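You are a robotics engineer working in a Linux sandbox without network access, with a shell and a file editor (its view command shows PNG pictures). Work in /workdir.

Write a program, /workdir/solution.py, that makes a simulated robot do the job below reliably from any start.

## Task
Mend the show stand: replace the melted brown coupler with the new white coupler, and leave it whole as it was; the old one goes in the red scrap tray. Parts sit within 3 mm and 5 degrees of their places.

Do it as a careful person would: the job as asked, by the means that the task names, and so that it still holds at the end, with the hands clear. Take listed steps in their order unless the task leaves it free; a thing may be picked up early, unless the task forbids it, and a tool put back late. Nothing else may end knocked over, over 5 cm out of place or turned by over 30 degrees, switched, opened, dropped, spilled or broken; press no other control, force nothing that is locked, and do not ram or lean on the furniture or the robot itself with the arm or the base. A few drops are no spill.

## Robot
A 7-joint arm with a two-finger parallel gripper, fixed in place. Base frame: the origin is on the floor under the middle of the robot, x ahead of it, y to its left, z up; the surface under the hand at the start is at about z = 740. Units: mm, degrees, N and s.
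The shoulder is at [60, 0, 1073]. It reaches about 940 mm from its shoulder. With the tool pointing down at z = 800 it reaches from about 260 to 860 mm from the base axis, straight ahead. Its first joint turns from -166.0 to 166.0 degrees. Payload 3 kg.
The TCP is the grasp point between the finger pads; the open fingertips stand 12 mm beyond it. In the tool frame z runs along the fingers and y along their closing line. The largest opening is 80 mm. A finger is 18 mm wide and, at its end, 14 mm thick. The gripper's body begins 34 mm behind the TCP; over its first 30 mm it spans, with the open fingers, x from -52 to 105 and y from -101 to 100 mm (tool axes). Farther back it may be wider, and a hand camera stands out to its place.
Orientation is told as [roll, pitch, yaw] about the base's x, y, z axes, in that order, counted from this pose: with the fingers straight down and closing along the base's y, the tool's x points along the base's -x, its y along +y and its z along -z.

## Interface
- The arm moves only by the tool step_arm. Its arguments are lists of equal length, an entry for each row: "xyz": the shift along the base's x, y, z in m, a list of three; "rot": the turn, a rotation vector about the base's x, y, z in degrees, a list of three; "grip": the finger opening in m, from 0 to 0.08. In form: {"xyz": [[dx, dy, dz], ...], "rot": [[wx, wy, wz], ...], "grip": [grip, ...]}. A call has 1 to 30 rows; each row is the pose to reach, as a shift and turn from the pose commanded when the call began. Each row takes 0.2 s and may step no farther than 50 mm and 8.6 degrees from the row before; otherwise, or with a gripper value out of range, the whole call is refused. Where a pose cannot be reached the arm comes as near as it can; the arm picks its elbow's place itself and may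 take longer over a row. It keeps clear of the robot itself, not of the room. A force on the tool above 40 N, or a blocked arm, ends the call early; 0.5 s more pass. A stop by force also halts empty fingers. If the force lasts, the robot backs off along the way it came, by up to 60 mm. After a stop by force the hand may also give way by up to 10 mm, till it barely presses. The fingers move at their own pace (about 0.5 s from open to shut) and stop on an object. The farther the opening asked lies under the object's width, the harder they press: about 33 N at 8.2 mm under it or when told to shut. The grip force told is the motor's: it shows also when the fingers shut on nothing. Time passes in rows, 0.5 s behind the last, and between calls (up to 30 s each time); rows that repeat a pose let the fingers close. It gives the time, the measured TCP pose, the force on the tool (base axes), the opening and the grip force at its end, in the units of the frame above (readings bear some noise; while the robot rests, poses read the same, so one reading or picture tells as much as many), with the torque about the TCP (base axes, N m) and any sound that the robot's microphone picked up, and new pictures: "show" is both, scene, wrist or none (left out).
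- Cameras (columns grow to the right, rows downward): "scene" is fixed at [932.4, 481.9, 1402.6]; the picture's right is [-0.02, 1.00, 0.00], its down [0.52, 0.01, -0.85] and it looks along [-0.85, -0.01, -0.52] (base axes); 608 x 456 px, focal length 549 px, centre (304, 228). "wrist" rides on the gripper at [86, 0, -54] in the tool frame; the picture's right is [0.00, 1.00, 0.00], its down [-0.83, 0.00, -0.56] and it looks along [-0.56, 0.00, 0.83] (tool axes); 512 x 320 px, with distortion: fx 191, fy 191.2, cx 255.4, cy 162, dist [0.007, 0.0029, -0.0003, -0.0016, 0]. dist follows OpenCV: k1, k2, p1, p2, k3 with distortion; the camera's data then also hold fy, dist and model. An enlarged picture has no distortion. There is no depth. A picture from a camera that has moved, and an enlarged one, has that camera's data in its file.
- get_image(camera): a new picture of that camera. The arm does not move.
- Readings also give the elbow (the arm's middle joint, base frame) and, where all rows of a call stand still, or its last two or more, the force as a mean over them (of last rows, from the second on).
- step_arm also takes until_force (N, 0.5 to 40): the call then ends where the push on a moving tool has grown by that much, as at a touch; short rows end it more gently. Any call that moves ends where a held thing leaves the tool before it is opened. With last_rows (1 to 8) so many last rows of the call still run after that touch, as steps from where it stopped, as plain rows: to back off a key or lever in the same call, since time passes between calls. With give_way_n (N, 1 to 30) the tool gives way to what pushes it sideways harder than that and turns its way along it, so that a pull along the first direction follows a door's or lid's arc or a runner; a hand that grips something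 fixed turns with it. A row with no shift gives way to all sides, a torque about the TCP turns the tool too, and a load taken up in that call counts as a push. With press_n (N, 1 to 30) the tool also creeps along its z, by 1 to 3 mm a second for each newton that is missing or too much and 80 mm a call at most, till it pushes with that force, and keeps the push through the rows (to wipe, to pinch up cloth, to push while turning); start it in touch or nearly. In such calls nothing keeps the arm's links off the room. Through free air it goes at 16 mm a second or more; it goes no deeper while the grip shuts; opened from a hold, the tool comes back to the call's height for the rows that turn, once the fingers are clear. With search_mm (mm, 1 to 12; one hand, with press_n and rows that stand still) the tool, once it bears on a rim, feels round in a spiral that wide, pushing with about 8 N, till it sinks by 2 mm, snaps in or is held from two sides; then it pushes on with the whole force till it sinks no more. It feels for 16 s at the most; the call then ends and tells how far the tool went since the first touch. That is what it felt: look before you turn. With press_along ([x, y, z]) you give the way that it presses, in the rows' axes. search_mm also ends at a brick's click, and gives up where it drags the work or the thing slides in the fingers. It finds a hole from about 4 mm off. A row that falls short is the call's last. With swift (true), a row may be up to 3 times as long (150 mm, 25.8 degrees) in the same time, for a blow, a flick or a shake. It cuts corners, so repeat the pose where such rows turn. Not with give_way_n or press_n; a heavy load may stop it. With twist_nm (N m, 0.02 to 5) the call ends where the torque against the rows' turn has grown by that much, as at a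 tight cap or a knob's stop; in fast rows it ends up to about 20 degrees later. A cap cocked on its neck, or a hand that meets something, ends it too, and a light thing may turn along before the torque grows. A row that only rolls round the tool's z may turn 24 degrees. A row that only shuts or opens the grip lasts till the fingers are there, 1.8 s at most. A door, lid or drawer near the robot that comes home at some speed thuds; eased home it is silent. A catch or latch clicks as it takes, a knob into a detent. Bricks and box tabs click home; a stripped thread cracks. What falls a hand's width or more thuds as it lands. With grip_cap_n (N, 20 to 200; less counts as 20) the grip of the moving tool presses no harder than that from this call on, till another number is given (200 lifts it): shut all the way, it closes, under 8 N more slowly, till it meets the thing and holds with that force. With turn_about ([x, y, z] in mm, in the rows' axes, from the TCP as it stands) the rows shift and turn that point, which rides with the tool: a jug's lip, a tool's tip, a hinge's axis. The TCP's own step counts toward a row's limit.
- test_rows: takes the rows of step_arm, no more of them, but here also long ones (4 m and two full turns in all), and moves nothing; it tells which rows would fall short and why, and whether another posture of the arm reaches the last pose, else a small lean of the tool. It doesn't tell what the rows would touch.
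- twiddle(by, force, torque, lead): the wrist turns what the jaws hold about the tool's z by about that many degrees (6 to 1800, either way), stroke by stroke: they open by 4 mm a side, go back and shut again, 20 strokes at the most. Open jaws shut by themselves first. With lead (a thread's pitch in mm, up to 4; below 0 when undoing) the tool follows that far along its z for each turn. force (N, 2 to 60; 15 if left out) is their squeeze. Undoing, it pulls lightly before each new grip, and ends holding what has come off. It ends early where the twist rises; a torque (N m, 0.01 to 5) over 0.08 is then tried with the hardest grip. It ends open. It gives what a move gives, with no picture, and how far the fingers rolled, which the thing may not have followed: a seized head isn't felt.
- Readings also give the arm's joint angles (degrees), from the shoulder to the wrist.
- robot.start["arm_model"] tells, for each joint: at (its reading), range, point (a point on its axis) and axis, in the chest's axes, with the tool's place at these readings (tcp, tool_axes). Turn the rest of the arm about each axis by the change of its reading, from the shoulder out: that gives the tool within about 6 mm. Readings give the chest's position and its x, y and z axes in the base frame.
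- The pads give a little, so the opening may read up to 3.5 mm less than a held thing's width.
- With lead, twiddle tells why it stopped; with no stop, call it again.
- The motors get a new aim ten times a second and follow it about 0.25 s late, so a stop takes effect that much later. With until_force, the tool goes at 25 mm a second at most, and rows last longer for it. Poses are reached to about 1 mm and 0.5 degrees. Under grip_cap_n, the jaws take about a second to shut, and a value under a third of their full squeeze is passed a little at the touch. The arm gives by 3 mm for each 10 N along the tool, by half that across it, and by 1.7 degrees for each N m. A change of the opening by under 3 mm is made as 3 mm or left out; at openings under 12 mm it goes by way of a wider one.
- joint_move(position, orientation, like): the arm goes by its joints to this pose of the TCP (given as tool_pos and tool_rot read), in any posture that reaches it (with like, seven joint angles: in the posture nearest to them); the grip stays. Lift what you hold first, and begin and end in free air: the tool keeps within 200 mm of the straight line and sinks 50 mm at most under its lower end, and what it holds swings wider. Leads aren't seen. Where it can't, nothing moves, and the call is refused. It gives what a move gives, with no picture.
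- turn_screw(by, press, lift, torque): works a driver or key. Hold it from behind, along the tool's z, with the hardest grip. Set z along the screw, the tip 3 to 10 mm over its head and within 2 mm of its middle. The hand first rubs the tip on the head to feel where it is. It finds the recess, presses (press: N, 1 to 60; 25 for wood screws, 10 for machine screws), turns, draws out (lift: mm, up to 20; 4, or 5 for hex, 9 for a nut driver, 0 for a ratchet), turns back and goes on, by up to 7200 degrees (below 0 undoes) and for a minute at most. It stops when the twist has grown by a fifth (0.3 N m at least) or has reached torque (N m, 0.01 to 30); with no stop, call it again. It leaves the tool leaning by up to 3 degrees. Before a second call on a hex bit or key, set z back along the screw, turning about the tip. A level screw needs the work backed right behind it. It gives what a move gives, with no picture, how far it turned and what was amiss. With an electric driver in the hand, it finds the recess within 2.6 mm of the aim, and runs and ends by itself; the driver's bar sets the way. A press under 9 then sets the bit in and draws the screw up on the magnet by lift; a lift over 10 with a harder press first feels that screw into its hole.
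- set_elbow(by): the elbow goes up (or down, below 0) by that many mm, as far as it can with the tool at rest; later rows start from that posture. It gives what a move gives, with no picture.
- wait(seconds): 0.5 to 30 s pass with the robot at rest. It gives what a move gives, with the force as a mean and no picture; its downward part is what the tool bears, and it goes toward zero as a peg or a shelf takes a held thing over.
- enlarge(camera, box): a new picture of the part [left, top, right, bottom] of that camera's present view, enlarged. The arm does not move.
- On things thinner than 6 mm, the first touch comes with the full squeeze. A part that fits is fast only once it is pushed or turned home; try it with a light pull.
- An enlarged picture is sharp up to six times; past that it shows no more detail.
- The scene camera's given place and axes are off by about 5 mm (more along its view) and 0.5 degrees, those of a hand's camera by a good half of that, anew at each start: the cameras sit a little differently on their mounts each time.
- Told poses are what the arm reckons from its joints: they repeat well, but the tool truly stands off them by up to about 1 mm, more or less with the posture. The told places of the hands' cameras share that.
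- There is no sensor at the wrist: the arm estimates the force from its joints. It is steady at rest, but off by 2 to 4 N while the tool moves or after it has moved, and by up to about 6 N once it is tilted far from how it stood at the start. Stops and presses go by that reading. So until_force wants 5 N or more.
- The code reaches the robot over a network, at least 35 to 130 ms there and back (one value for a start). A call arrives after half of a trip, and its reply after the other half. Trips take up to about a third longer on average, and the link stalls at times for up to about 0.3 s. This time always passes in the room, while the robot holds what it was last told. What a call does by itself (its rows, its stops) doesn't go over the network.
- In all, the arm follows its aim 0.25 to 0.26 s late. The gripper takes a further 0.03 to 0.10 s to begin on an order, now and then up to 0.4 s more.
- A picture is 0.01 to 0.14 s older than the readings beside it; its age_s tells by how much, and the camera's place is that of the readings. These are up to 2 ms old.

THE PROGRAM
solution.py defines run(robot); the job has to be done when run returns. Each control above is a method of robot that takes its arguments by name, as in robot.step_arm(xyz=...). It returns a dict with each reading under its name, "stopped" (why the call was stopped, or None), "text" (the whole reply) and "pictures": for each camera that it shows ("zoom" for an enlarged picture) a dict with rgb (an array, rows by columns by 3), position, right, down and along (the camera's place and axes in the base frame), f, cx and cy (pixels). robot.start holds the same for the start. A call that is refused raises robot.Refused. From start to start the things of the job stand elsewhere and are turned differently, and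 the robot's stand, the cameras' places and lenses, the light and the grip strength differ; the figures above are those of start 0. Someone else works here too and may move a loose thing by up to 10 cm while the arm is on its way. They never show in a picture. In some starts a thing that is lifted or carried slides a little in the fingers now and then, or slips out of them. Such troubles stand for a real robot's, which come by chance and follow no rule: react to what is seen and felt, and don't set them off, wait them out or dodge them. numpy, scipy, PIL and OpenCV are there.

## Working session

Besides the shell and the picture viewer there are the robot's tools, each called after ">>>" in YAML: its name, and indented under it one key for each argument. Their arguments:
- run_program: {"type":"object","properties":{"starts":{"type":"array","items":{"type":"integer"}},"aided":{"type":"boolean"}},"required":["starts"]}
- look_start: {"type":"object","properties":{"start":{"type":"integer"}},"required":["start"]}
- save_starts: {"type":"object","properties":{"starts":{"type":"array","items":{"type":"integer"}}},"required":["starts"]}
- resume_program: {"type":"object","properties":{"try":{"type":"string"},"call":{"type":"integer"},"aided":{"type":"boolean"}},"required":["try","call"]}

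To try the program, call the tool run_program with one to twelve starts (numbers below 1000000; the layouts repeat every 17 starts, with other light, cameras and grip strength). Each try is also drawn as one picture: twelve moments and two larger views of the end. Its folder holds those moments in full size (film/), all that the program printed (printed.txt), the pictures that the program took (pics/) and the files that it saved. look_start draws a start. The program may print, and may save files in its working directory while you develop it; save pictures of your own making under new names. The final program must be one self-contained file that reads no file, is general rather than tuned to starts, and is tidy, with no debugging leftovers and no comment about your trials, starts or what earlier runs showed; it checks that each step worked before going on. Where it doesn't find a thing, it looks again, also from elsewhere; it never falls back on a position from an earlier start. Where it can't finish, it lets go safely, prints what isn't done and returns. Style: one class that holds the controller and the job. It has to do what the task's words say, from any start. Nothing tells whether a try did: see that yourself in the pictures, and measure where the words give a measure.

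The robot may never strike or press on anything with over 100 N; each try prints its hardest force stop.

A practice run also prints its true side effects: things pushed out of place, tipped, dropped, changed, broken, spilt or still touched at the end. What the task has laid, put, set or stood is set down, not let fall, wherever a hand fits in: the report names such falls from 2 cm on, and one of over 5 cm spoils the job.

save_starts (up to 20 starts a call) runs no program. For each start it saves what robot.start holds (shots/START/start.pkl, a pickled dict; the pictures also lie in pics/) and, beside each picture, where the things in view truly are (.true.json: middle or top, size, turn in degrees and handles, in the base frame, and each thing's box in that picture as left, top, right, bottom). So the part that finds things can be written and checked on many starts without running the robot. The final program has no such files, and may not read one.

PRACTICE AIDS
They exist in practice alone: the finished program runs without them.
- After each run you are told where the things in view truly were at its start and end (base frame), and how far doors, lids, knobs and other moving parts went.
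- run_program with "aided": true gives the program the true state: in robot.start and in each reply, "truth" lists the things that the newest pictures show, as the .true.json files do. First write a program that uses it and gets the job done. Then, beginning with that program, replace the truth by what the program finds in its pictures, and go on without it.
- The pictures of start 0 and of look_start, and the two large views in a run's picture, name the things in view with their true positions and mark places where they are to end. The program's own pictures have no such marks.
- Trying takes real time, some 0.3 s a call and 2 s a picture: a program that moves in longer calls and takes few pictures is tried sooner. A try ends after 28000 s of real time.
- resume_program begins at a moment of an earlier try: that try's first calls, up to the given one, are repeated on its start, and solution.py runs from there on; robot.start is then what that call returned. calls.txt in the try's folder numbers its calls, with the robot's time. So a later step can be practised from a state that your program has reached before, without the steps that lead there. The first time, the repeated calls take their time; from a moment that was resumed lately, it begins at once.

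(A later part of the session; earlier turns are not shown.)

```bash
cd /workdir/dev; cat job.py
```

```text
# ---------------------------------------------------------------- the job

TABLE = 740.0
SHOULDER = np.array([60.0, 0.0])
CELL, CELLS = 5.0, 181
DOWN = (0, 0, -1)


def describe(name, shape, **facts):
    """A thing of the job. outlines and grain serve to spot it from afar, windows to fit its edges; period is
    the turn that leaves it the same; grip, width and gape say how high and how wide the fingers take it; seat
    is its height on the stand; hue is the range of the teal tint that a given share of it has to show."""
    usual = dict(solid=shape, outlines=[shape], period=120, ribbed=False, hue=(-9, 9, 0),
                 place=None, seen=False, fallen=False)
    return SimpleNamespace(name=name, shape=shape, **{**usual, **facts})


class StandMender:
    """Moves the arm, keeps track of the things on the bench, and does the job.

    InterruptedError ends a step that is worth another try; any other error ends the job safely.
    """

    def __init__(self, robot):
        self.robot = robot
        self.reading = robot.start
        self.aim = self.hand()
        self.grip = 80.0
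        self.lens = robot.start["pictures"]["wrist"]
        self.mount = np.linalg.inv(self.hand()) @ camera_of(self.lens)
        self.correction, self.cast = np.eye(4), 1
        self.held = self.in_hand = None
        self.stand = self.cells = None
        self.mat = np.zeros((CELLS, CELLS), bool)
        self.ground = np.full((CELLS, CELLS), TABLE + 200, np.float32)
        self.heading = self.rib_yaw = 0.0
        self.pressed = False
        coupler = dict(grain=3, windows=(1.5, 1, 0.7), ribbed=True, grip=13.7, width=27, gape=42,
                       seat=TABLE + 46)
        self.lighthouse = describe("lighthouse", LIGHTHOUSE, grain=2.5, windows=(3, 1.5, 1), period=15,
                                   grip=58, width=21, gape=55, seat=TABLE + 82)
        self.platter = describe("platter", PLATTER, outlines=[PLATTER[:1]], grain=8, windows=(12, 6, 3, 1.5, 1),
                                grip=26, width=40, gape=70, seat=TABLE + 56)
        self.old = describe("old coupler", COUPLER, outlines=[[drum(14, 0, 14, 11, BROWN)], COUPLER[:1]],
                            hue=(-1.5, -0.5, 0.25), **coupler)
        self.new = describe("new coupler", COUPLER, outlines=[[drum(14, 0, 14, 11, LIGHT)], COUPLER[:1]],
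                            hue=(-0.5, 0.5, 0.8), **coupler)
        self.tray = describe("scrap tray", TRAY, solid=TRAY_WALLS, grain=7, windows=(6, 3, 1.5), period=180,
                             ribbed=True)
        self.things = [self.lighthouse, self.platter, self.old, self.new, self.tray]

    # ------------------------------------------------------------ moving

    def hand(self):
        hand = pose(self.reading["tool_pos"])
        hand[:3, :3] = Rotation.from_euler("xyz", self.reading["tool_rot"], degrees=True).as_matrix()
        return hand

    def rows(self, path):
        turns = [Rotation.from_matrix(p[:3, :3] @ self.aim[:3, :3].T).as_rotvec(degrees=True) for p in path]
        return dict(xyz=[((p[:3, 3] - self.aim[:3, 3]) / 1000).tolist() for p in path],
                    rot=[turn.tolist() for turn in turns], grip=[self.grip / 1000] * len(path))

    def between(self, start, end, step):
        """Evenly spaced poses after start, up to end. The wrist turns by way of its middle position."""
        yaws = np.array([self.heading + wrap(yaw_of(p) - self.heading) for p in (start, end)])
        leans = np.array([Rotation.from_matrix((pose(yaw=-yaw) @ p)[:3, :3]).as_rotvec(degrees=True)
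                          for yaw, p in zip(yaws, (start, end))])
        places = np.array([start[:3, 3], end[:3, 3]])
        turn = abs(yaws[1] - yaws[0]) + np.linalg.norm(leans[1] - leans[0])
        count = int(max(1, np.ceil(np.linalg.norm(places[1] - places[0]) / step), np.ceil(turn / min(step / 2, 7))))
        shares = [np.array([1 - k / count, k / count]) for k in range(1, count + 1)]
        return [pose(s @ places, s @ yaws) @ nudge(np.r_[0, 0, 0, s @ leans]) for s in shares]

    def follow(self, path, **options):
        """Moves through the poses, one a row. Tells whether a touch that was asked for ended the move."""
        for first in range(0, len(path), 30):
            piece = path[first:first + 30]
            self.reading = self.robot.step_arm(**self.rows(piece), **options)
            stopped = self.reading["stopped"]
            short = "out of reach" in self.reading["text"]
            hand = self.hand()
            if stopped or short or "press_n" in options:
                self.aim = hand
            else:
                self.aim = piece[-1].copy()
                self.aim[:3, 3] += 0.4 * (hand[:3, 3] - self.aim[:3, 3])
            if self.held and self.reading["opening"] < 7:
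                self.lose()
            if stopped and "until_force" in options:
                return True
            if short or (stopped and "press_n" not in options):
                raise InterruptedError(stopped or "a pose was out of reach")
        return False

    def go(self, goal, step=20, **options):
        """Moves straight to the goal and comes to rest there."""
        return self.follow(self.between(self.aim, goal, step) + [goal] * 2, **options)

    def rise(self, height, step=20):
        self.go(pose((0, 0, height)) @ self.aim, step)

        """Opens or shuts the fingers. If a jolt halts them, they are told again."""
        self.grip = opening
        for _ in range(4):
            with suppress(InterruptedError):
                self.follow([self.aim])
                return
        raise RuntimeError("the fingers cannot move freely")

    def press(self, force, rows, **options):
        self.follow([self.aim] * rows, press_n=force, press_along=list(DOWN), **options)

    def reachable(self, goal):
        path = self.between(self.aim, goal, 40)
        return "would fall short" not in self.robot.test_rows(**self.rows(path[::-1][::1 + len(path) // 20][::-1]))

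    def travel(self, goal):
        """Goes to the goal over whatever lies between; with a load, slowly and no higher than need be.
        Into a tight spot it feels its way down."""
        step, margin, gap = (12, 10, 20 if self.held is self.platter else 12) if self.held else (35, 25, 25)
        path = [self.aim] + self.between(self.aim, goal, step)
        heights = self.heights(margin, self.held)
        body = self.body(self.grip if self.held is None else self.held.width, self.held)
        need = np.array([self.lowest(p, body, heights) + gap for p in path])
        need = np.maximum(ndimage.maximum_filter1d(need, 3), 0 if self.held else TABLE + 125)
        need[[0, -1]] = np.maximum(need[[0, -1]], (self.aim[2, 3], goal[2, 3]))
        need = np.minimum(np.maximum.accumulate(need), np.maximum.accumulate(need[::-1])[::-1])
        if self.held is None:
            need = np.maximum(need, [p[2, 3] for p in path])
        tight = self.lowest(goal, body, self.heights(10, self.held)) > goal[2, 3]
        stops = [self.aim] + [pose((0, 0, z - p[2, 3])) @ p for p, z in zip(path, need)] + ([] if tight else [goal])
        self.follow([p for a, b in zip(stops, stops[1:]) if not np.allclose(a, b, atol=0.01)
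                     for p in self.between(a, b, 1.3 * step)] + stops[-1:] * 2)
        self.lift_elbow()
        if tight and self.go(goal, 5, until_force=9):
            raise InterruptedError("the hand met something on its way down")

    def lift_elbow(self):
        """Brings the elbow back up if it has sunk to one side, where the forearm would sweep the bench."""
        (ex, ey), (hx, hy) = self.reading["elbow"][:2] - SHOULDER, self.aim[:2, 3] - SHOULDER
        if abs(ex * hy - ey * hx) > 150 * np.hypot(hx, hy):
            with suppress(self.robot.Refused):
                self.reading = self.robot.set_elbow(by=300)

    def swing_to(self, goal):
        """Takes the arm, high above the bench, into an easy posture at the goal."""
        order = dict(position=goal[:3, 3].tolist(), orientation=[0, 0, self.heading],
                     like=[self.heading, 10, 0, 100, 0, 70, 0])
        try:
            self.reading = self.robot.joint_move(**order)
        except self.robot.Refused:
            self.pass_mast()
            self.reading = self.robot.joint_move(**order)
        self.aim = self.hand()

    def pass_mast(self):
        """Frees a forearm that lies behind the robot's mast: draws it in close and brings it round."""
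        level = self.aim[2, 3]
        for bearing, radius, z, yaw in ((140, 470, level, 60), (155, 450, level, 100), (180, 420, level, 130),
                                        (180, 120, 1350, 130), (140, 120, 1350, 100), (110, 120, 1350, 90),
                                        (80, 120, 1350, 80), (70, 480, 1200, 70)):
            self.go(pose((*SHOULDER + carry_points(pose(yaw=bearing), (radius, 0, 0))[:2], z), yaw), 30)

    # ------------------------------------------------------------ room to move

    def to_cells(self, points):
        return (points[..., 1::-1] - self.cells[0, 0, 1::-1]) / CELL

    def obstacles(self, without, posts):
        """The convex pieces of the stand's base and of all things but one."""
        return placed(BASE[:1] + posts, self.stand) + [
            corners for thing in self.things if thing is not without and thing.place is not None
            for corners in placed(thing.solid, thing.place)]

    def heights(self, margin, without=None, posts=POST_CIRCLE):
        """The top of what stands on each cell of the bench or within the margin of it."""
        heights = self.ground.copy()
        for corners in self.obstacles(without, posts):
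            layer = np.zeros_like(heights)
            paint(layer, self.to_cells(corners), float(corners[:, 2].max()))
            heights = np.maximum(heights, layer)
        size = 1 + 2 * int(margin / CELL)
        return cv2.dilate(heights, cv2.getStructuringElement(cv2.MORPH_ELLIPSE, (size, size)))

    def body(self, opening, load=None):
        """Points that fill the hand and its load."""
        return np.vstack([hand_points(opening)] + ([filled(placed(load.solid, self.in_hand))] if load else []))

    def lowest(self, hand, body, heights):
        """The least height of the TCP at which the hand, placed and turned so, touches nothing."""
        points = carry_points(hand, body)
        columns, rows = np.clip(np.round(self.to_cells(points)).astype(int), 0, CELLS - 1).T
        return hand[2, 3] + np.max(heights[rows, columns] - points[:, 2])

    def roomiest(self, hands, opening, part, drawback):
        """Of the hand poses that can be reached, the one with most room, and then with the least twist of
        the wrist and other drawback."""
        body = np.vstack([self.body(opening), np.linspace(self.mount[:3, 3], (0, 0, 0), 20)])
        maps = [self.heights(margin, part, POSTS[:3 if apart(hands[0], self.stand) < 10 else 4])
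                for margin in (0, 5, 10, 20)]

        def cost(hand):
            depths = np.maximum([self.lowest(hand, body, heights) - hand[2, 3] - 1 for heights in maps], 0)
            twist = abs(wrap(yaw_of(hand) - self.heading))
            return (depths > 0) @ (900, 300, 120, 50) + 20 * depths[0] + twist + 900 * (twist > 140) + drawback(hand)

        for hand in sorted(hands, key=cost)[:30]:
            if self.reachable(hand):
                return hand
        raise InterruptedError(f"the hand cannot get at the place of the {part.name}")

    def distance_from(self, place):
        return np.linalg.norm(self.cells[..., :2] - place[:2, 3], axis=-1)

    def free_spot(self, part):
        """The spot on the mat near the stand where the part is least in the way."""
        reach = np.linalg.norm(self.cells[..., :2] - SHOULDER, axis=-1)
        bare = ndimage.distance_transform_edt(self.mat) * CELL

        def best(room):
            score = np.minimum(np.minimum.reduce(room + [reach - 310, 750 - reach]), 20)
            index = np.argmax(score - 0.03 * self.distance_from(self.stand))
            return pose(self.cells.reshape(-1, 3)[index]), score.flat[index]

        others = [t.place for t in self.things if t is not part and t.place is not None]
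        room = [2 * (bare - (75 if part is self.platter else 35)), self.distance_from(self.stand) - 175]
        if part is self.platter:
            room += [self.distance_from(place) - 130 for place in others]
        else:
            if part is self.lighthouse and self.mounted(self.platter):
                others.append(self.free_spot(self.platter))
            room += [self.distance_from(place) - 140 for place in others]
        spot, score = best(room)
        if score < (-45 if part.ribbed else -25):
            raise RuntimeError(f"there is no room on the mat for the {part.name}")
        return spot

    # ------------------------------------------------------------ looking

    def look(self, shape=None, place=None, margin=10, blockers=()):
        """A view from the hand: all of it, or enlarged round a shape at its place (None if out of sight)."""
        hand = self.hand()
        blockers = [*blockers, *(carry_points(hand, corners) for corners in finger_pieces(self.reading["opening"]))]
        if self.held and shape is not self.held.shape:
            blockers += placed(self.held.shape, hand @ self.in_hand)
        if shape is None:
            picture = self.robot.get_image(camera="wrist")["pictures"]["wrist"]
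            return make_view(picture, self.correction, blockers, self.cast)
        wide = SimpleNamespace(camera=hand @ self.mount @ self.correction, f=self.lens["f"],
                               centre=np.array([self.lens["cx"], self.lens["cy"]]))
        frame = np.array(self.lens["rgb"].shape[1::-1])
        corners = np.vstack(placed(shape, place))
        pixels = project(wide, np.vstack([corners + shift for shift in margin * np.vstack([np.eye(3), -np.eye(3)])]))
        low, high = np.maximum(pixels.min(0), 0), np.minimum(pixels.max(0), frame)
        if np.any(high - low < 8):
            return None
        half = frame / 2 * np.clip(np.max((high - low) / frame), 1 / 6, 0.99)
        middle = np.clip((low + high) / 2, half, frame - half)
        reply = self.robot.enlarge(camera="wrist", box=[int(v) for v in (*middle - half, *middle + half)])
        return make_view(reply["pictures"]["zoom"], self.correction, blockers, self.cast)

    def guesses(self, part, place):
        """The poses that the part may have taken at about that place, the likeliest first."""
        if part is self.held:
            return [self.hand() @ pose((0, 0, -slide), pitch=lean) @ self.in_hand @ pose(yaw=turn)
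                    for slide in range(0, 16, 3) for lean in (0, -7, 7) for turn in (0, -8, 8)[:1 + 2 * part.ribbed]]
        if part.fallen and part.shape is COUPLER:
            x, y, z = carry_points(place, (0, 0, 7))
            return [place] + tumbled(pose((x, y, TABLE + 39 * (z > TABLE + 32 and apart(place, self.stand) < 88))))
< truncated lines 274-418 >
...  steps = (np.arange(CELLS) - CELLS // 2) * CELL
        self.cells = box(steps, steps, (0,)).reshape(CELLS, CELLS, 3) + self.stand[:3, 3]
        view = self.look()
        ring = project(view, carry_points(self.stand, circle(150, 0)))
        grey = np.nanmedian(sample(view.rgb, ring[None], np.nan)[0], axis=0)
        self.cast = grey / grey.mean()
        return True

    def find_posts(self):
        """Turns the stand's pose so that its three posts are where the camera sees them."""
        view = self.look(BASE[:1], self.stand)
        fits = [fit([view], POSTS[:3], self.stand @ pose(yaw=turn), (0, 0, 0, 0, 0, 6)) for turn in range(0, 120, 8)]
        self.stand = max(fits, key=lambda result: result[2])[0]

    # ------------------------------------------------------------ where things belong

    def seat(self, part):
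        """The part's pose on the stand."""
        middle = self.platter.place if part is self.lighthouse else self.stand
        return pose((*middle[:2, 3], part.seat), self.rib_yaw if part.ribbed else self.heading)

    def mounted(self, part):
        if part is self.tray or part.place is None:
            return False
        return (apart(part.place, self.seat(part)) < 2.5 and tilt_of(part.place) < 4
                and abs(part.place[2, 3] - part.seat) < 2.5)

    def fixed(self, part):
        return self.pressed and self.mounted(part)

    def parked(self, part):
        others = [t.place for t in self.things if t is not part and t.place is not None]
        return (tilt_of(part.place) < 4 and abs(part.place[2, 3] - TABLE) < 4
                and apart(part.place, self.stand) > 145 and min(apart(part.place, p) for p in others) > 100)

    def scrapped(self, part):
        middle = carry_points(np.linalg.inv(self.tray.place) @ part.place, (0, 0, 7))
        return bool(np.all(np.abs(middle) < (42, 32, 24)))

    # ------------------------------------------------------------ handling

    def lose(self):
        """Notes that the load has left the fingers, and ends the step."""
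        part, self.held = self.held, None
        part.place, part.seen, part.fallen = self.hand() @ self.in_hand, False, True
        self.reading = self.robot.wait(seconds=1.5)
        raise InterruptedError(f"the {part.name} slipped out of the fingers")

    def grip_point(self, part):
        """Where the part is taken. On the shaft, the fingertips have room to reach down past the coupler."""
        height = 5 if overturned(part.place) else 7 if part.ribbed and self.mounted(part) else part.grip
        return carry_points(part.place, (0, 0, height))

    def grips(self, part):
        """The hand poses that hold the part across its axis or, lying on its side, by its faces.
        An overturned coupler is taken with the very fingertips, which leaves the hand room to lean."""
        place, axis = levelled(part.place), part.place[:3, 2]
        if overturned(place):
            frame = pose(self.grip_point(part), np.degrees(np.arctan2(axis[1], axis[0])))
            stances = [pose(pitch=lean) @ pose((0, 0, 8.5)) for lean in (0, -32)]
        else:
            frame = pose(self.grip_point(part) - place[:3, 3]) @ place @ pose(yaw=self.heading - yaw_of(place))
            stances = [pose(), pose((0, 0, 1.5), pitch=-20)]
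        hands = [frame @ pose(yaw=turn) @ stance for stance in stances for turn in range(0, 360, 15)]
        return [hand for hand in hands if not 0.2 < abs(hand[:3, 1] @ axis) < 0.98]

    def pick(self, part):
        """Takes the part and lifts it clear, after looking at it from above and between the open fingers.
        There it may lie hidden or in shade, so later attempts do without that last look."""
        def awkwardness(hand):
            in_hand = np.linalg.inv(hand) @ part.place
            return 25 * tilt_of(in_hand) + 400 * by_faces(in_hand)

        self.set_grip(part.gape)
        for attempt in range(6):
            grip, aimed = self.roomiest(self.grips(part), part.gape, part, awkwardness), self.grip_point(part)
            self.travel(grip @ pose((0, 0, 55)))
            seen = self.examine(part)
            shift = self.grip_point(part) - aimed
            if seen and np.linalg.norm(shift) < 8:
                grip = pose(shift) @ grip
                if self.go(grip, 5, until_force=9) and self.aim[2, 3] > grip[2, 3] + 2:
                    raise InterruptedError(f"the fingers met something on their way to the {part.name}")
                seen = attempt > 1 or self.examine(part)
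                if seen and np.linalg.norm(self.grip_point(part) - aimed - shift) < 2:
                    self.take(part)
                    return
            self.back_off()
            if not (seen or self.seek(part, part.place, 130)):
                self.locate(part)
        raise InterruptedError(f"the {part.name} does not stay in one place")

    def take(self, part):
        self.set_grip(0)
        in_hand = np.linalg.inv(self.hand()) @ part.place
        if abs(self.reading["opening"] - (13 if by_faces(in_hand) else part.width)) > 4.5:
            self.set_grip(part.gape)
            raise InterruptedError(f"the fingers did not close on the {part.name}")
        in_hand[1, 3] = -7.5 * in_hand[1, 2]
        self.held, self.in_hand, part.fallen = part, in_hand, False
        self.rise(22 if part.place[2, 3] > TABLE + 10 else 14, 3)
        self.examine_load()

    def examine_load(self):
        """Measures how the load sits in the fingers now. Tells whether that could be made out."""
        part, hand = self.held, self.hand()
        part.place = hand @ self.in_hand
        part.seen = self.examine(part)
        self.in_hand = np.linalg.inv(hand) @ part.place
        return part.seen

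    def holding_at(self, place):
        """The hand pose that holds the load at the place."""
        return place @ np.linalg.inv(levelled(self.in_hand))

    def let_down(self, spot, lean=0):
        """The load's pose when the hand, leaning so, has let it down on the spot as far as it goes."""
        hand = pose(pitch=lean)
        depth = carry_points(hand, self.body(self.held.width, self.held))[:, 2].min()
        return spot @ pose((0, 0, -depth)) @ hand @ self.in_hand

    def offer(self, place, height, period, opening, turn_cost=0):
        """Carries the load to that height above the place, turned about the upright by any number of periods,
        and measures it there. Gives the place, turned so."""
        places = [pose(place[:3, 3], turn) @ pose(-place[:3, 3]) @ place for turn in range(0, 360, period)]
        hands = [self.holding_at(p) for p in places]
        hand = self.roomiest(hands, opening, self.held, lambda h: turn_cost * abs(wrap(yaw_of(h) - yaw_of(hands[0]))))
        self.travel(pose((0, 0, height)) @ hand)
        if not overturned(self.in_hand):
            self.examine_load()
        return next(p for p, h in zip(places, hands) if h is hand)

    def lower(self, place, height):
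        """Lines the load up at that height above the place and lowers it until it touches."""
        hand = self.holding_at(place)
        self.go(pose((0, 0, height)) @ hand, 6)
        if not self.go(pose((0, 0, -8)) @ hand, 2, until_force=6):
            raise InterruptedError(f"the {self.held.name} found nothing to rest on")

    def release(self, opening):
        """Lets go and draws back. The pads first duck under the lighthouse's gallery, lest they drag it along."""
        part, self.held = self.held, None
        part.place, part.seen, part.fallen = self.hand() @ self.in_hand, False, overturned(self.in_hand)
        if part is self.lighthouse:
            self.set_grip(part.width + 5)
            self.rise(-5)
        self.set_grip(opening)
        self.go(self.aim @ pose((0, 0, 55)), 12)
        self.examine(part)

    def back_off(self):
        """Lifts the hand away from where it is, as far as it will go, unless it is high already."""
        self.aim = self.hand()
        with suppress(InterruptedError):
            if self.held:
                self.rise(15, 5)
                self.examine_load()
            elif self.stand is None:
                self.rise(max(TABLE + 340 - self.aim[2, 3], 0))
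            elif self.lowest(self.aim, self.body(self.grip), self.heights(25)) > self.aim[2, 3] - 30:
                self.go(self.aim @ pose((0, 0, 55)), 12)

    # ------------------------------------------------------------ the steps

    def park(self, part):
        """Sets the load down on a free spot of the mat, if overturned then tipped towards upright."""
        spot = self.free_spot(part) @ pose(yaw=yaw_of(part.place))
        if overturned(self.in_hand):
            leans = [0] if by_faces(self.in_hand) else range(-32, 55, 2)
            spot = self.let_down(spot, min(leans, key=lambda lean: abs(tilt_of(pose(pitch=lean) @ self.in_hand) - 22)))
        self.lower(self.offer(spot, 20, 15, part.gape), 8)
        self.release(part.gape)

    def scrap(self, part):
        """Sets the load down in the middle of the tray, whose floor the fingertips may meet first."""
        for _ in range(4):
            aimed = self.tray.place
            rest = self.offer(self.let_down(aimed @ pose((0, 0, 4))), 70, 15, 38)
            if self.examine(self.tray) and apart(self.tray.place, aimed) < 4:
                self.lower(rest, 32)
                self.rise(1.5)
                self.release(38)
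                return
            self.rise(100)
            if not self.seek(self.tray, aimed, 170):
                self.locate(self.tray)
        raise InterruptedError(f"the tray for the {part.name} does not stay in one place")

    def push_on(self, part):
        """Slides the new coupler onto the shaft, its ribs as those of the old one were, and presses it home."""
        def on_shaft():
            return (self.hand() @ self.in_hand)[2, 3] < part.seat + 5

        self.pressed = False
        seat = self.offer(self.seat(part), 24, part.period, part.gape)
        if not part.seen:
            raise InterruptedError("the new coupler has shifted in the fingers")
        self.lower(seat, 14)
        if not on_shaft():
            self.press(10, 5, search_mm=3)
            self.press(2, 6)
        if not on_shaft():
            raise InterruptedError("the new coupler did not find the shaft")
        self.release(part.gape)
        if apart(part.place, self.stand) < 3 and tilt_of(part.place) < 8:
            self.press_home(part)

    def press_home(self, part):
        """Presses on the coupler's boss with the shut fingertips, until it snaps or the push is a firm one."""
        tips = pose((*self.stand[:2, 3], part.seat + 27), yaw_of(self.aim))
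        self.set_grip(0)
        for force in (34, 38):
            self.go(pose((0, 0, 7)) @ tips, 12)
            self.go(pose((0, 0, -17)) @ tips, 1, until_force=force)
            if "snap" in str(self.reading.get("heard")):
                break
        self.pressed, part.place[2, 3] = True, part.seat
        self.go(pose((0, 0, 42)) @ tips, 12)
        self.set_grip(part.gape)
        part.seen = self.examine(part)

    def set_on(self, part):
        """Sets the platter on the coupler, or the lighthouse in the platter's socket, turned as it was."""
        seat = self.offer(self.seat(part), 24, part.period, part.gape, turn_cost=1.5)
        for _ in range(5):
            self.lower(seat, 14)
            self.examine_load()
            if self.mounted(part):
                self.release(part.gape)
                return
            self.rise(12, 4)
            self.examine_load()
            seat = seat @ pose(yaw=25 if part is self.platter else 0)
        raise InterruptedError(f"the {part.name} does not go down into its seat")

    def inspect(self, part):
        """Looks at the part from just above it."""
        self.set_grip(part.gape)
        self.travel(pose(part.place[:3, 3] + (0, 0, part.grip + 70), self.heading))
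        return self.examine(part)

    def bring(self, part, deliver, arrived):
        """Takes a part and delivers it, unless it is there already. Tells whether it is seen to have arrived."""
        if self.held:
            self.park(part)
        self.survey(part)
        if arrived(part) and (part is self.old or (self.inspect(part) and arrived(part))):
            return True
        self.pick(part)
        (self.park if part is self.new and overturned(self.in_hand) else deliver)(part)
        return part.seen and arrived(part)

    def study_drive(self):
        """Notes how the old coupler's ribs and the stand's posts are turned."""
        self.old.place = self.seat(self.old)
        if not self.inspect(self.old):
            self.locate(self.old)
        self.rib_yaw = yaw_of(self.old.place)
        self.find_posts()
        return True

    def persist(self, step, *details):
        """Does a step, over again if need be, until it tells that it has worked."""
        for _ in range(8):
            try:
                if step(*details):
                    return
            except InterruptedError as mishap:
                print(f"Trying again: {mishap}")
                self.back_off()
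        raise RuntimeError("the step failed time after time")

    def give_up(self):
        """Sets down whatever is held, on a free spot or else right where it is, and takes the hand away."""
        with suppress(Exception):
            if self.held:
                self.park(self.held)
        with suppress(Exception):
            if self.held:
                self.go(pose((0, 0, TABLE - self.aim[2, 3])) @ self.aim, 3, until_force=6)
                self.release(self.held.gape)
        with suppress(Exception):
            if not self.held:
                self.rise(max(TABLE + 240 - self.aim[2, 3], 0))

    def mend(self):
        steps = [("find the stand", self.calibrate),
                 ("take the lighthouse off", self.bring, self.lighthouse, self.park, self.parked),
                 ("take the platter off", self.bring, self.platter, self.park, self.parked),
                 ("look at the old coupler", self.study_drive),
                 ("put the old coupler in the tray", self.bring, self.old, self.scrap, self.scrapped),
                 ("push the new coupler on", self.bring, self.new, self.push_on, self.fixed),
                 ("put the platter back", self.bring, self.platter, self.set_on, self.mounted),
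                 ("put the lighthouse back", self.bring, self.lighthouse, self.set_on, self.mounted),
                 ("check the tray", self.bring, self.old, self.scrap, self.scrapped)]
        for index, (_, *step) in enumerate(steps):
            try:
                self.persist(*step)
            except Exception as reason:
                self.give_up()
                print(f"Stopped: {reason}. Not done: {', '.join(name for name, *_ in steps[index:])}.")
                return
        print("The stand is mended.")


def run(robot):
    StandMender(robot).mend()
```

```bash
cd /workdir/dev; sed -n 270,425p job.py
```

```text
                    for slide in range(0, 16, 3) for lean in (0, -7, 7) for turn in (0, -8, 8)[:1 + 2 * part.ribbed]]
        if part.fallen and part.shape is COUPLER:
            x, y, z = carry_points(place, (0, 0, 7))
            return [place] + tumbled(pose((x, y, TABLE + 39 * (z > TABLE + 32 and apart(place, self.stand) < 88))))
        if part.fallen:
            return [place] + self.resting_places(part, place)
        return [place @ pose(yaw=turn) for turn in range(0, part.period if part.ribbed else 1, 10)]

    def examine(self, part, place=None):
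        """Looks closely for the part at or near the place, or where it was. Notes its pose if it is there."""
        place = part.place if place is None else place
        eye = self.hand() @ self.mount
        in_front = [corners for corners in self.obstacles(part, []) if corners[:, 2].max() > place[2, 3] + 12
                    and apart(pose(corners.mean(0)), eye) < apart(place, eye)]
        view = self.look(part.shape, pose((0, 0, -4 * (part is self.held))) @ place, 5 + 2 * part.grain, in_front)
        if view is None:
            return False
        near = np.linalg.norm((eye - place)[:3, 3]) < 260
        doubt = 1 if part is self.tray else 0.05 if near else 0.2
        found, quality = recognise(view, part, self.guesses(part, place), doubt)
        expected = near and np.linalg.norm((found - place)[:3, 3]) < 1.5 and not part.fallen
        if quality < (0.38 if expected else 0.52):
            return False
        turn = yaw_of(np.linalg.inv(place) @ found)
        part.place, part.seen = found @ pose(yaw=wrap(turn, part.period) - turn), True
        return True

    def resting_places(self, part, middle):
        """The ways in which the part may rest at the middle: on the table or, if it has fallen, on the stand."""
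        upright = pose((*middle[:2, 3], TABLE), self.heading if part.place is None else yaw_of(part.place))
        if part is self.tray:
            return [upright @ pose(yaw=turn) for turn in range(0, 180, 20)]
        if not part.fallen:
            return [upright]
        places = [pose((0, 0, z)) @ upright for z in (0, 39, part.seat - TABLE)]
        if part is self.platter:
            places += [pose((0, 0, z)) @ upright @ pose(yaw=turn, pitch=lean) @ pose(yaw=-turn)
                       for turn in range(0, 360, 45) for z, lean in ((20, 20), (45, 15))]
        return places

    def borne(self, part, place):
        """Whether the stand, or the table within the arm's reach, would bear the part at the place."""
        points = filled(placed(part.solid, place))
        over_stand = points[np.linalg.norm(points[:, :2] - self.stand[:2, 3], axis=1) < 80]
        if len(over_stand):
            return over_stand[:, 2].min() > TABLE + 25
        return points[:, 2].min() < TABLE + 10 and 290 < np.linalg.norm(place[:2, 3] - SHOULDER) < 860

    def seek(self, part, middle, radius):
        """Searches that far round the middle for the part, and looks closely at whatever is like it."""
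        def likely(place):
            on_bench = not part.fallen or self.lowest(pose(place[:3, 3]), np.zeros((1, 3)), self.ground) < TABLE + 60
            return on_bench and self.borne(part, place) and looks_right(view, part, place, 0.6)

        places = self.resting_places(part, middle)
        view = self.look([drum(radius, 0, radius, 40)], places[0])
        return view is not None and any(self.examine(part, place) for shape in part.outlines
                                        for place in search(view, shape, places, radius, part.grain, likely))

    def overlook(self, place, side=0, height=340):
        """The hand pose from which the camera has the whole of the bench round a place below it."""
        return pose((*place[:2, 3], TABLE + height), self.heading) @ pose((-70, side, 0), pitch=25)

    def survey(self, wanted):
        """Looks over the bench, with the fingers shut and open, for the bare mat and the things that lie loose."""
        self.travel(self.overlook(self.stand))
        loose = [t for t in self.things if t is wanted or not (self.mounted(t) or (t is self.old and t.place is None))]
        for thing in loose:
            thing.seen = False
        views = []
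        for opening in (0, 80):
            self.set_grip(opening)
            views.append(self.look())
            for thing in loose:
                if not (thing.seen or (thing.place is not None and self.examine(thing)) or thing.fallen):
                    self.seek(thing, self.stand, 360)
        self.chart(views)
        for thing in loose:
            if not thing.seen and (thing is wanted or thing.place is None):
                self.locate(thing)
                self.chart(views)

    def chart(self, views):
        """Maps the bare mat. What else lies behind the stand is taken to rise like the leaning card."""
        pieces = placed(BASE, self.stand) + [corners for thing in self.things if thing.place is not None
                                             for corners in placed(thing.shape, thing.place)]
        known = cv2.dilate(silhouette(views[0], pieces), np.ones((9, 9), np.uint8))
        known = sample(known, project(views[0], self.cells), 0, cv2.INTER_NEAREST) > 0
        bare = [bare_mat(view, self.cells, self.stand[:2, 3]) for view in views]
        self.mat = np.any(bare, axis=0) | (self.mat & known)
        reach = np.linalg.norm(self.cells[..., :2] - SHOULDER, axis=-1)
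        level = self.mat | known | (reach < np.linalg.norm(self.stand[:2, 3] - SHOULDER) - 30)
        depth = np.maximum(ndimage.distance_transform_edt(~level) - 1, 0) * CELL
        self.ground = (TABLE + np.minimum(1.5 * depth, 270)).astype(np.float32)

    def locate(self, part):
        """Finds a part that is not where it was, from one viewpoint after another."""
        middle = self.stand if part.place is None else part.place
        part.fallen = part is not self.tray
        for place, side, height, radius in ((middle, 0, 200, 90), (self.stand, 0, 300, 240), (middle, 90, 200, 120),
                                            (middle, -90, 200, 120), (self.stand, 160, 340, 400),
                                            (self.stand, -160, 340, 400), (self.stand, 0, 260, 400)):
            goal = self.overlook(place, side, height)
            if self.reachable(goal):
                self.travel(goal)
                if self.seek(part, place, radius):
                    return
        raise RuntimeError(f"the {part.name} is nowhere to be seen")

    def find_stand(self):
        """Finds the stand by its platter and lighthouse, in either camera; if need be, it looks all round."""
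        for bearing in (None, 90, 45, 0, -45, -90):
            if bearing is not None:
                self.heading = bearing
                self.swing_to(pose((*SHOULDER, TABLE + 400), bearing) @ pose((450, 0, 0)))
            for camera in ("scene", "wrist"):
                view = make_view(self.robot.get_image(camera=camera)["pictures"][camera])
                for place in search(view, PLATTER[:1], [pose((*SHOULDER, self.platter.seat))], 900, 8)[:3]:
                    place, _, quality = fit([view], DISPLAY, place, (15, 15, 6, 0, 0, 0), (12, 6, 3))
                    if quality > 0.5:
                        return place
        raise RuntimeError("the show stand is nowhere to be seen")

    def calibrate(self):
        """Fixes the stand's place, and how the hand's camera sits, from several sides and heights."""
        place = self.find_stand()
        self.heading = np.degrees(np.arctan2(*(place[:2, 3] - SHOULDER)[::-1]))
        above = pose((*place[:2, 3], TABLE), self.heading)
        self.swing_to(above @ pose((-60, 0, 340)))
        views = []
        for back, height, turn in ((0, 300, 0), (0, 220, -80), (0, 220, 80), (0, 220, 0), (100, 220, 0), (100, 120, 0)):
            self.go(above @ pose((-back, 0, height), turn), 35)
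            views.append(self.look(PLATTER, pose((*above[:2, 3], self.platter.seat)), 40 if not views else 14))
            if len(views) == 1:
                place = search(views[0], PLATTER[:1], [pose((*above[:2, 3], self.platter.seat))], 50, 4)[0]
                above[:2, 3] = place[:2, 3]
        self.rise(100)
        total = np.eye(4)
        for shape, windows in ((PLATTER[:1], (8, 4, 2, 1)), (DISPLAY, (2, 1, 1))):
            place, correction, quality = fit(views, shape, place, (10, 10, 0, 0, 0, 0), windows, (3, 3, 4, .4, .4, .4))
            total = total @ correction
            for view in views:
                view.camera = view.camera @ correction
        if quality < 0.45:
            raise InterruptedError("the show stand could not be measured")
        self.correction, self.stand = total, pose((*place[:2, 3], TABLE), self.heading)
        for part in (self.platter, self.lighthouse):
            part.place = self.seat(part)
        steps = (np.arange(CELLS) - CELLS // 2) * CELL
        self.cells = box(steps, steps, (0,)).reshape(CELLS, CELLS, 3) + self.stand[:3, 3]
        view = self.look()
        ring = project(view, carry_points(self.stand, circle(150, 0)))
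        grey = np.nanmedian(sample(view.rgb, ring[None], np.nan)[0], axis=0)
        self.cast = grey / grey.mean()
        return True
```

```bash
cd /workdir; ls runs/056_start335; cut -c1-220 runs/056_start335/log.txt | grep -n -i "old coupler\|INJ\|Trying\|scrap" | head -120
```

```text
calls.txt
film
film.png
log.txt
pics
printed.txt
solution.py
trace.pkl
8:27 > seek scrap tray [110.4 640.2 740.0 y85 t0.0]
9:     #2 examine scrap tray [341.4 619.2 740.0 y125 t0.0] -> True q0.72 [340.3 616.8 740.0 y121 t0.0]
33:     #11 examine scrap tray -> True q0.70 [340.4 616.4 740.0 y121 t0.0]
46:INJECTED drop of platter [35.4, 460.1, 786.0]
48:Trying again: the platter slipped out of the fingers
55:     #18 examine scrap tray -> True q0.71 [340.3 616.9 740.0 y121 t0.0]
59:     #20 examine old coupler -> True q0.75 [110.4 640.3 786.0 y-1 t0.0]
62:97 > bring old coupler 
63:97 > survey old coupler
66:     #23 examine old coupler -> True q0.79 [110.4 640.1 786.0 y-1 t0.0]
68:     #25 examine scrap tray -> True q0.73 [340.3 616.6 740.0 y121 t0.0]
71:103 > pick old coupler
73:     #26 examine old coupler -> True q0.73 [110.4 640.4 786.0 y-1 t0.0]
75:     #27 examine old coupler -> True q0.71 [110.2 640.7 786.0 y-1 t0.0]
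76:110 > take old coupler
78:     #28 examine old coupler -> True q0.68 [110.0 640.5 807.9 y-1 t0.1] hue -1.01 -0.88 -0.31 inhand [-0.2 0.2 -7.0 y-86 t0.1] op27.4
81:INJECTED drop of old coupler [237.4, 627.2, 826.3]
83:Trying again: the old coupler slipped out of the fingers
85:124 > bring old coupler 
86:124 > survey old coupler
89:     #31 examine old coupler -> False q0.00 [237.5 627.4 819.3 y-14 t0.2]
91:     #33 examine scrap tray -> True q0.71 [341.1 617.1 740.0 y121 t0.0]
92:     #34 examine old coupler -> False q0.00 [236.5 626.5 819.3 y-17 t0.2]
95:130 > locate old coupler
96:133 > seek old coupler [237.0 627.1 819.3 y-14 t0.2]
97:     #35 examine old coupler [297.0 645.1 740.0 y-14 t0.0] -> False q0.22 [306.1 641.7 754.3 y120 t90.0]
98:     #36 examine old coupler [324.0 591.1 740.0 y-14 t0.0] -> False q0.00 [324.0 591.1 740.0 y-14 t0.0]
99:     #37 examine old coupler [327.0 570.1 740.0 y-14 t0.0] -> False q0.34 [332.5 570.4 754.9 y-62 t90.1]
100:     #38 examine old coupler [291.0 645.1 740.0 y-14 t0.0] -> False q0.28 [303.2 639.6 756.6 y119 t89.5]
101:     #39 examine old coupler [306.0 657.1 740.0 y-14 t0.0] -> False q0.20 [313.5 652.2 752.5 y150 t90.0]
102:139 > seek old coupler [110.4 640.2 740.0 y89 t0.0]
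103:     #40 examine old coupler [299.4 637.2 740.0 y-14 t0.0] -> False q0.41 [306.9 638.3 758.4 y120 t90.0]
104:     #41 examine old coupler [338.4 571.2 740.0 y-14 t0.0] -> False q0.29 [341.3 575.9 756.4 y-45 t90.0]
105:     #42 examine old coupler [287.4 625.2 740.0 y-14 t0.0] -> False q0.29 [289.6 612.3 754.0 y30 t90.0]
106:     #43 examine old coupler [329.4 568.2 740.0 y-14 t0.0] -> False q0.37 [335.4 576.6 752.9 y-75 t90.0]
107:     #44 examine old coupler [347.4 580.2 740.0 y-14 t0.0] -> False q0.31 [351.0 583.3 754.2 y-59 t88.4]
108:     #45 examine old coupler [308.4 643.2 740.0 y-14 t0.0] -> False q0.38 [296.0 658.5 753.0 y-62 t92.6]
109:     #46 examine old coupler [290.4 649.2 740.0 y-14 t0.0] -> False q0.00 [290.7 649.5 740.0 y-19 t0.0]
110:     #47 examine old coupler [290.4 628.2 740.0 y-14 t0.0] -> False q0.36 [294.4 630.8 755.0 y120 t90.0]
111:149 > seek old coupler [237.0 627.1 819.3 y-14 t0.2]
112:     #48 examine old coupler [336.0 573.1 740.0 y-14 t0.0] -> False q0.33 [341.2 578.4 752.5 y-54 t85.5]
113:     #49 examine old coupler [330.0 570.1 740.0 y-14 t0.0] -> False q0.38 [334.8 575.1 751.5 y-59 t88.3]
114:153 > seek old coupler [237.0 627.1 819.3 y-14 t0.2]
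115:     #50 examine old coupler [294.0 648.1 740.0 y-14 t0.0] -> False q0.16 [293.0 645.8 754.2 y-60 t90.0]
116:     #51 examine old coupler [348.0 678.1 740.0 y-14 t0.0] -> False q0.05 [347.8 678.9 740.0 y-14 t0.0]
117:     #52 examine old coupler [336.0 570.1 740.0 y-14 t0.0] -> False q0.36 [337.9 581.4 754.8 y-61 t92.3]
118:     #53 examine old coupler [297.0 621.1 740.0 y-14 t0.0] -> False q0.23 [307.1 627.4 753.5 y-156 t90.7]
119:     #54 examine old coupler [342.0 675.1 740.0 y-14 t0.0] -> False q0.12 [341.7 672.2 754.6 y-60 t90.0]
120:     #55 examine old coupler [336.0 570.1 740.0 y-14 t0.0] -> False q0.31 [337.4 581.1 754.3 y-60 t90.0]
121:     #56 examine old coupler [297.0 645.1 740.0 y-14 t0.0] -> False q0.16 [301.6 638.0 753.8 y120 t90.0]
122:     #57 examine old coupler [297.0 627.1 740.0 y-14 t0.0] -> False q0.14 [289.0 639.6 755.2 y-30 t90.0]
123:164 > seek old coupler [110.4 640.2 740.0 y89 t0.0]
124:     #58 examine old coupler [-72.6 751.2 740.0 y-14 t0.0] -> False q0.00 [-72.6 751.2 740.0 y-14 t0.0]
125:     #59 examine old coupler [371.4 670.2 740.0 y-14 t0.0] -> False q0.00 [371.4 670.2 740.0 y-14 t0.0]
126:     #60 examine old coupler [299.4 634.2 740.0 y-14 t0.0] -> False q0.41 [296.8 635.9 757.5 y123 t87.3]
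127:     #61 examine old coupler [341.4 571.2 740.0 y-14 t0.0] -> False q0.35 [350.2 565.7 752.5 y120 t90.0]
128:     #62 examine old coupler [368.4 577.2 740.0 y-14 t0.0] -> False q0.25 [369.1 589.2 753.5 y-30 t90.0]
129:     #63 examine old coupler [-72.6 748.2 740.0 y-14 t0.0] -> False q0.00 [-72.6 748.2 740.0 y-14 t0.0]
130:     #64 examine old coupler [335.4 568.2 740.0 y-14 t0.0] -> False q0.30 [338.3 571.9 753.6 y-45 t90.0]
131:     #65 examine old coupler [-69.6 724.2 740.0 y-14 t0.0] -> False q0.00 [-69.6 724.2 740.0 y-14 t0.0]
132:     #66 examine old coupler [365.4 580.2 740.0 y-14 t0.0] -> False q0.34 [366.7 590.0 755.2 y-43 t89.7]
133:     #67 examine old coupler [293.4 628.2 740.0 y-14 t0.0] -> False q0.22 [285.6 613.3 754.2 y60 t90.0]
134:177 > seek old coupler [110.4 640.2 740.0 y89 t0.0]
135:     #68 examine old coupler [-87.6 727.2 740.0 y-14 t0.0] -> False q0.00 [-87.6 727.2 740.0 y-14 t0.0]
136:     #69 examine old coupler [-132.6 754.2 740.0 y-14 t0.0] -> False q0.11 [-131.4 762.8 754.3 y-15 t90.0]
137:     #70 examine old coupler [389.4 604.2 740.0 y-14 t0.0] -> False q0.28 [392.4 604.8 753.9 y-150 t90.0]
138:     #71 examine old coupler [335.4 571.2 740.0 y-14 t0.0] -> True q0.56 [347.4 567.3 753.9 y127 t89.2]
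145:     #74 examine old coupler -> False q0.29 [348.7 582.9 756.7 y-60 t90.0]
147:     #76 examine scrap tray -> True q0.71 [341.2 617.1 740.0 y121 t0.0]
148:     #77 examine old coupler -> False q0.36 [349.1 583.0 755.8 y-60 t86.4]
161:INJECTED drop of new coupler [114.9, 630.0, 828.4]
163:Trying again: the new coupler slipped out of the fingers
169:     #83 examine old coupler -> False q0.29 [348.8 583.0 756.5 y-60 t90.0]
171:     #85 examine scrap tray -> True q0.70 [340.9 617.0 740.0 y121 t0.0]
172:     #86 examine old coupler -> False q0.31 [348.1 582.6 755.1 y-60 t86.9]
225:     #117 examine old coupler -> False q0.36 [348.6 582.7 755.4 y-61 t88.8]
226:     #118 examine scrap tray -> True q0.71 [341.1 617.1 740.0 y121 t0.0]
227:     #119 examine old coupler -> False q0.38 [348.1 582.9 756.3 y-60 t87.7]
249:     #127 examine old coupler -> False q0.33 [347.6 582.1 755.5 y-60 t87.3]
250:     #128 examine scrap tray -> True q0.70 [341.0 616.8 740.0 y121 t0.0]
251:     #129 examine old coupler -> False q0.26 [349.3 583.3 756.9 y-60 t90.0]
269:350 > bring old coupler 
270:350 > survey old coupler
271:     #136 examine old coupler -> False q0.33 [348.7 583.2 755.2 y-58 t87.8]
272:     #137 examine scrap tray -> True q0.74 [341.3 617.1 740.0 y121 t0.0]
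273:     #138 examine old coupler -> False q0.31 [349.0 583.1 756.6 y-60 t88.6]
276:356 > locate old coupler
277:360 > seek old coupler [347.4 567.3 753.9 y119 t89.2]
278:     #139 examine old coupler [290.4 648.3 740.0 y119 t0.0] -> False q0.24 [289.2 636.7 753.1 y16 t92.4]
279:     #140 examine old coupler [389.4 606.3 740.0 y119 t0.0] -> False q0.14 [393.3 616.7 754.3 y-165 t90.0]
280:     #141 examine old coupler [335.4 573.3 740.0 y119 t0.0] -> False q0.35 [331.9 582.9 753.8 y-150 t90.0]
281:     #142 examine old coupler [362.4 654.3 740.0 y119 t0.0] -> False q0.28 [370.2 656.6 754.2 y-150 t90.0]
282:     #143 examine old coupler [317.4 597.3 740.0 y119 t0.0] -> False q0.41 [317.0 605.8 756.0 y-151 t93.6]
283:     #144 examine old coupler [296.4 651.3 740.0 y119 t0.0] -> False q0.16 [295.6 649.3 754.5 y-45 t90.0]
284:     #145 examine old coupler [341.4 567.3 740.0 y119 t0.0] -> False q0.28 [338.9 569.4 749.8 y-165 t90.0]
285:     #146 examine old coupler [383.4 594.3 740.0 y119 t0.0] -> False q0.17 [391.1 605.5 756.0 y-150 t90.0]
286:     #147 examine old coupler [389.4 621.3 740.0 y119 t0.0] -> False q0.10 [389.6 621.4 740.0 y116 t0.0]
287:     #148 examine old coupler [317.4 639.3 740.0 y119 t0.0] -> False q0.18 [302.7 652.4 754.1 y-30 t90.0]
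288:370 > seek old coupler [110.4 640.2 740.0 y89 t0.0]
289:     #149 examine old coupler [113.4 703.2 779.0 y119 t0.0] -> False q0.00 [113.4 703.2 779.0 y119 t0.0]
290:     #150 examine old coupler [113.4 700.2 786.0 y119 t0.0] -> False q0.00 [113.4 700.2 786.0 y119 t0.0]
291:     #151 examine old coupler [299.4 634.2 740.0 y119 t0.0] -> False q0.43 [306.7 638.0 762.1 y121 t88.3]
292:     #152 examine old coupler [338.4 571.2 740.0 y119 t0.0] -> False q0.25 [344.3 577.2 755.8 y-90 t90.0]
293:     #153 examine old coupler [287.4 625.2 740.0 y119 t0.0] -> False q0.31 [282.5 623.3 754.7 y14 t88.4]
294:     #154 examine old coupler [107.4 658.2 786.0 y119 t0.0] -> False q0.00 [107.4 658.2 786.0 y119 t0.0]
295:     #155 examine old coupler [116.4 661.2 779.0 y119 t0.0] -> False q0.00 [116.4 661.2 779.0 y119 t0.0]
296:     #156 examine old coupler [110.4 700.2 779.0 y119 t0.0] -> False q0.00 [110.4 700.2 779.0 y119 t0.0]
297:     #157 examine old coupler [110.4 700.2 786.0 y119 t0.0] -> False q0.00 [110.4 700.2 786.0 y119 t0.0]
298:     #158 examine old coupler [350.4 577.2 740.0 y119 t0.0] -> False q0.26 [345.0 577.6 755.6 y-45 t90.0]
299:379 > seek old coupler [347.4 567.3 753.9 y119 t89.2]
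300:     #159 examine old coupler [296.4 648.3 740.0 y119 t0.0] -> False q0.16 [297.0 649.0 753.3 y-60 t90.0]
301:     #160 examine old coupler [350.4 681.3 740.0 y119 t0.0] -> False q0.00 [350.4 681.3 740.0 y119 t0.0]
302:     #161 examine old coupler [338.4 573.3 740.0 y119 t0.0] -> False q0.32 [340.1 583.4 753.4 y-60 t90.0]
303:     #162 examine old coupler [353.4 582.3 740.0 y119 t0.0] -> False q0.35 [344.9 585.9 756.0 y-64 t91.8]
304:     #163 examine old coupler [284.4 627.3 740.0 y119 t0.0] -> False q0.24 [284.4 633.6 757.7 y-0 t90.0]
305:     #164 examine old coupler [293.4 630.3 740.0 y119 t0.0] -> False q0.32 [290.3 618.9 754.7 y30 t90.0]
306:     #165 examine old coupler [332.4 573.3 740.0 y119 t0.0] -> False q0.29 [324.4 568.8 754.8 y-30 t90.0]
307:     #166 examine old coupler [350.4 681.3 740.0 y119 t0.0] -> False q0.00 [350.4 681.3 740.0 y119 t0.0]
308:     #167 examine old coupler [350.4 567.3 740.0 y119 t0.0] -> False q0.28 [342.0 582.9 753.2 y-60 t90.0]
309:388 > seek old coupler [347.4 567.3 753.9 y119 t89.2]
```

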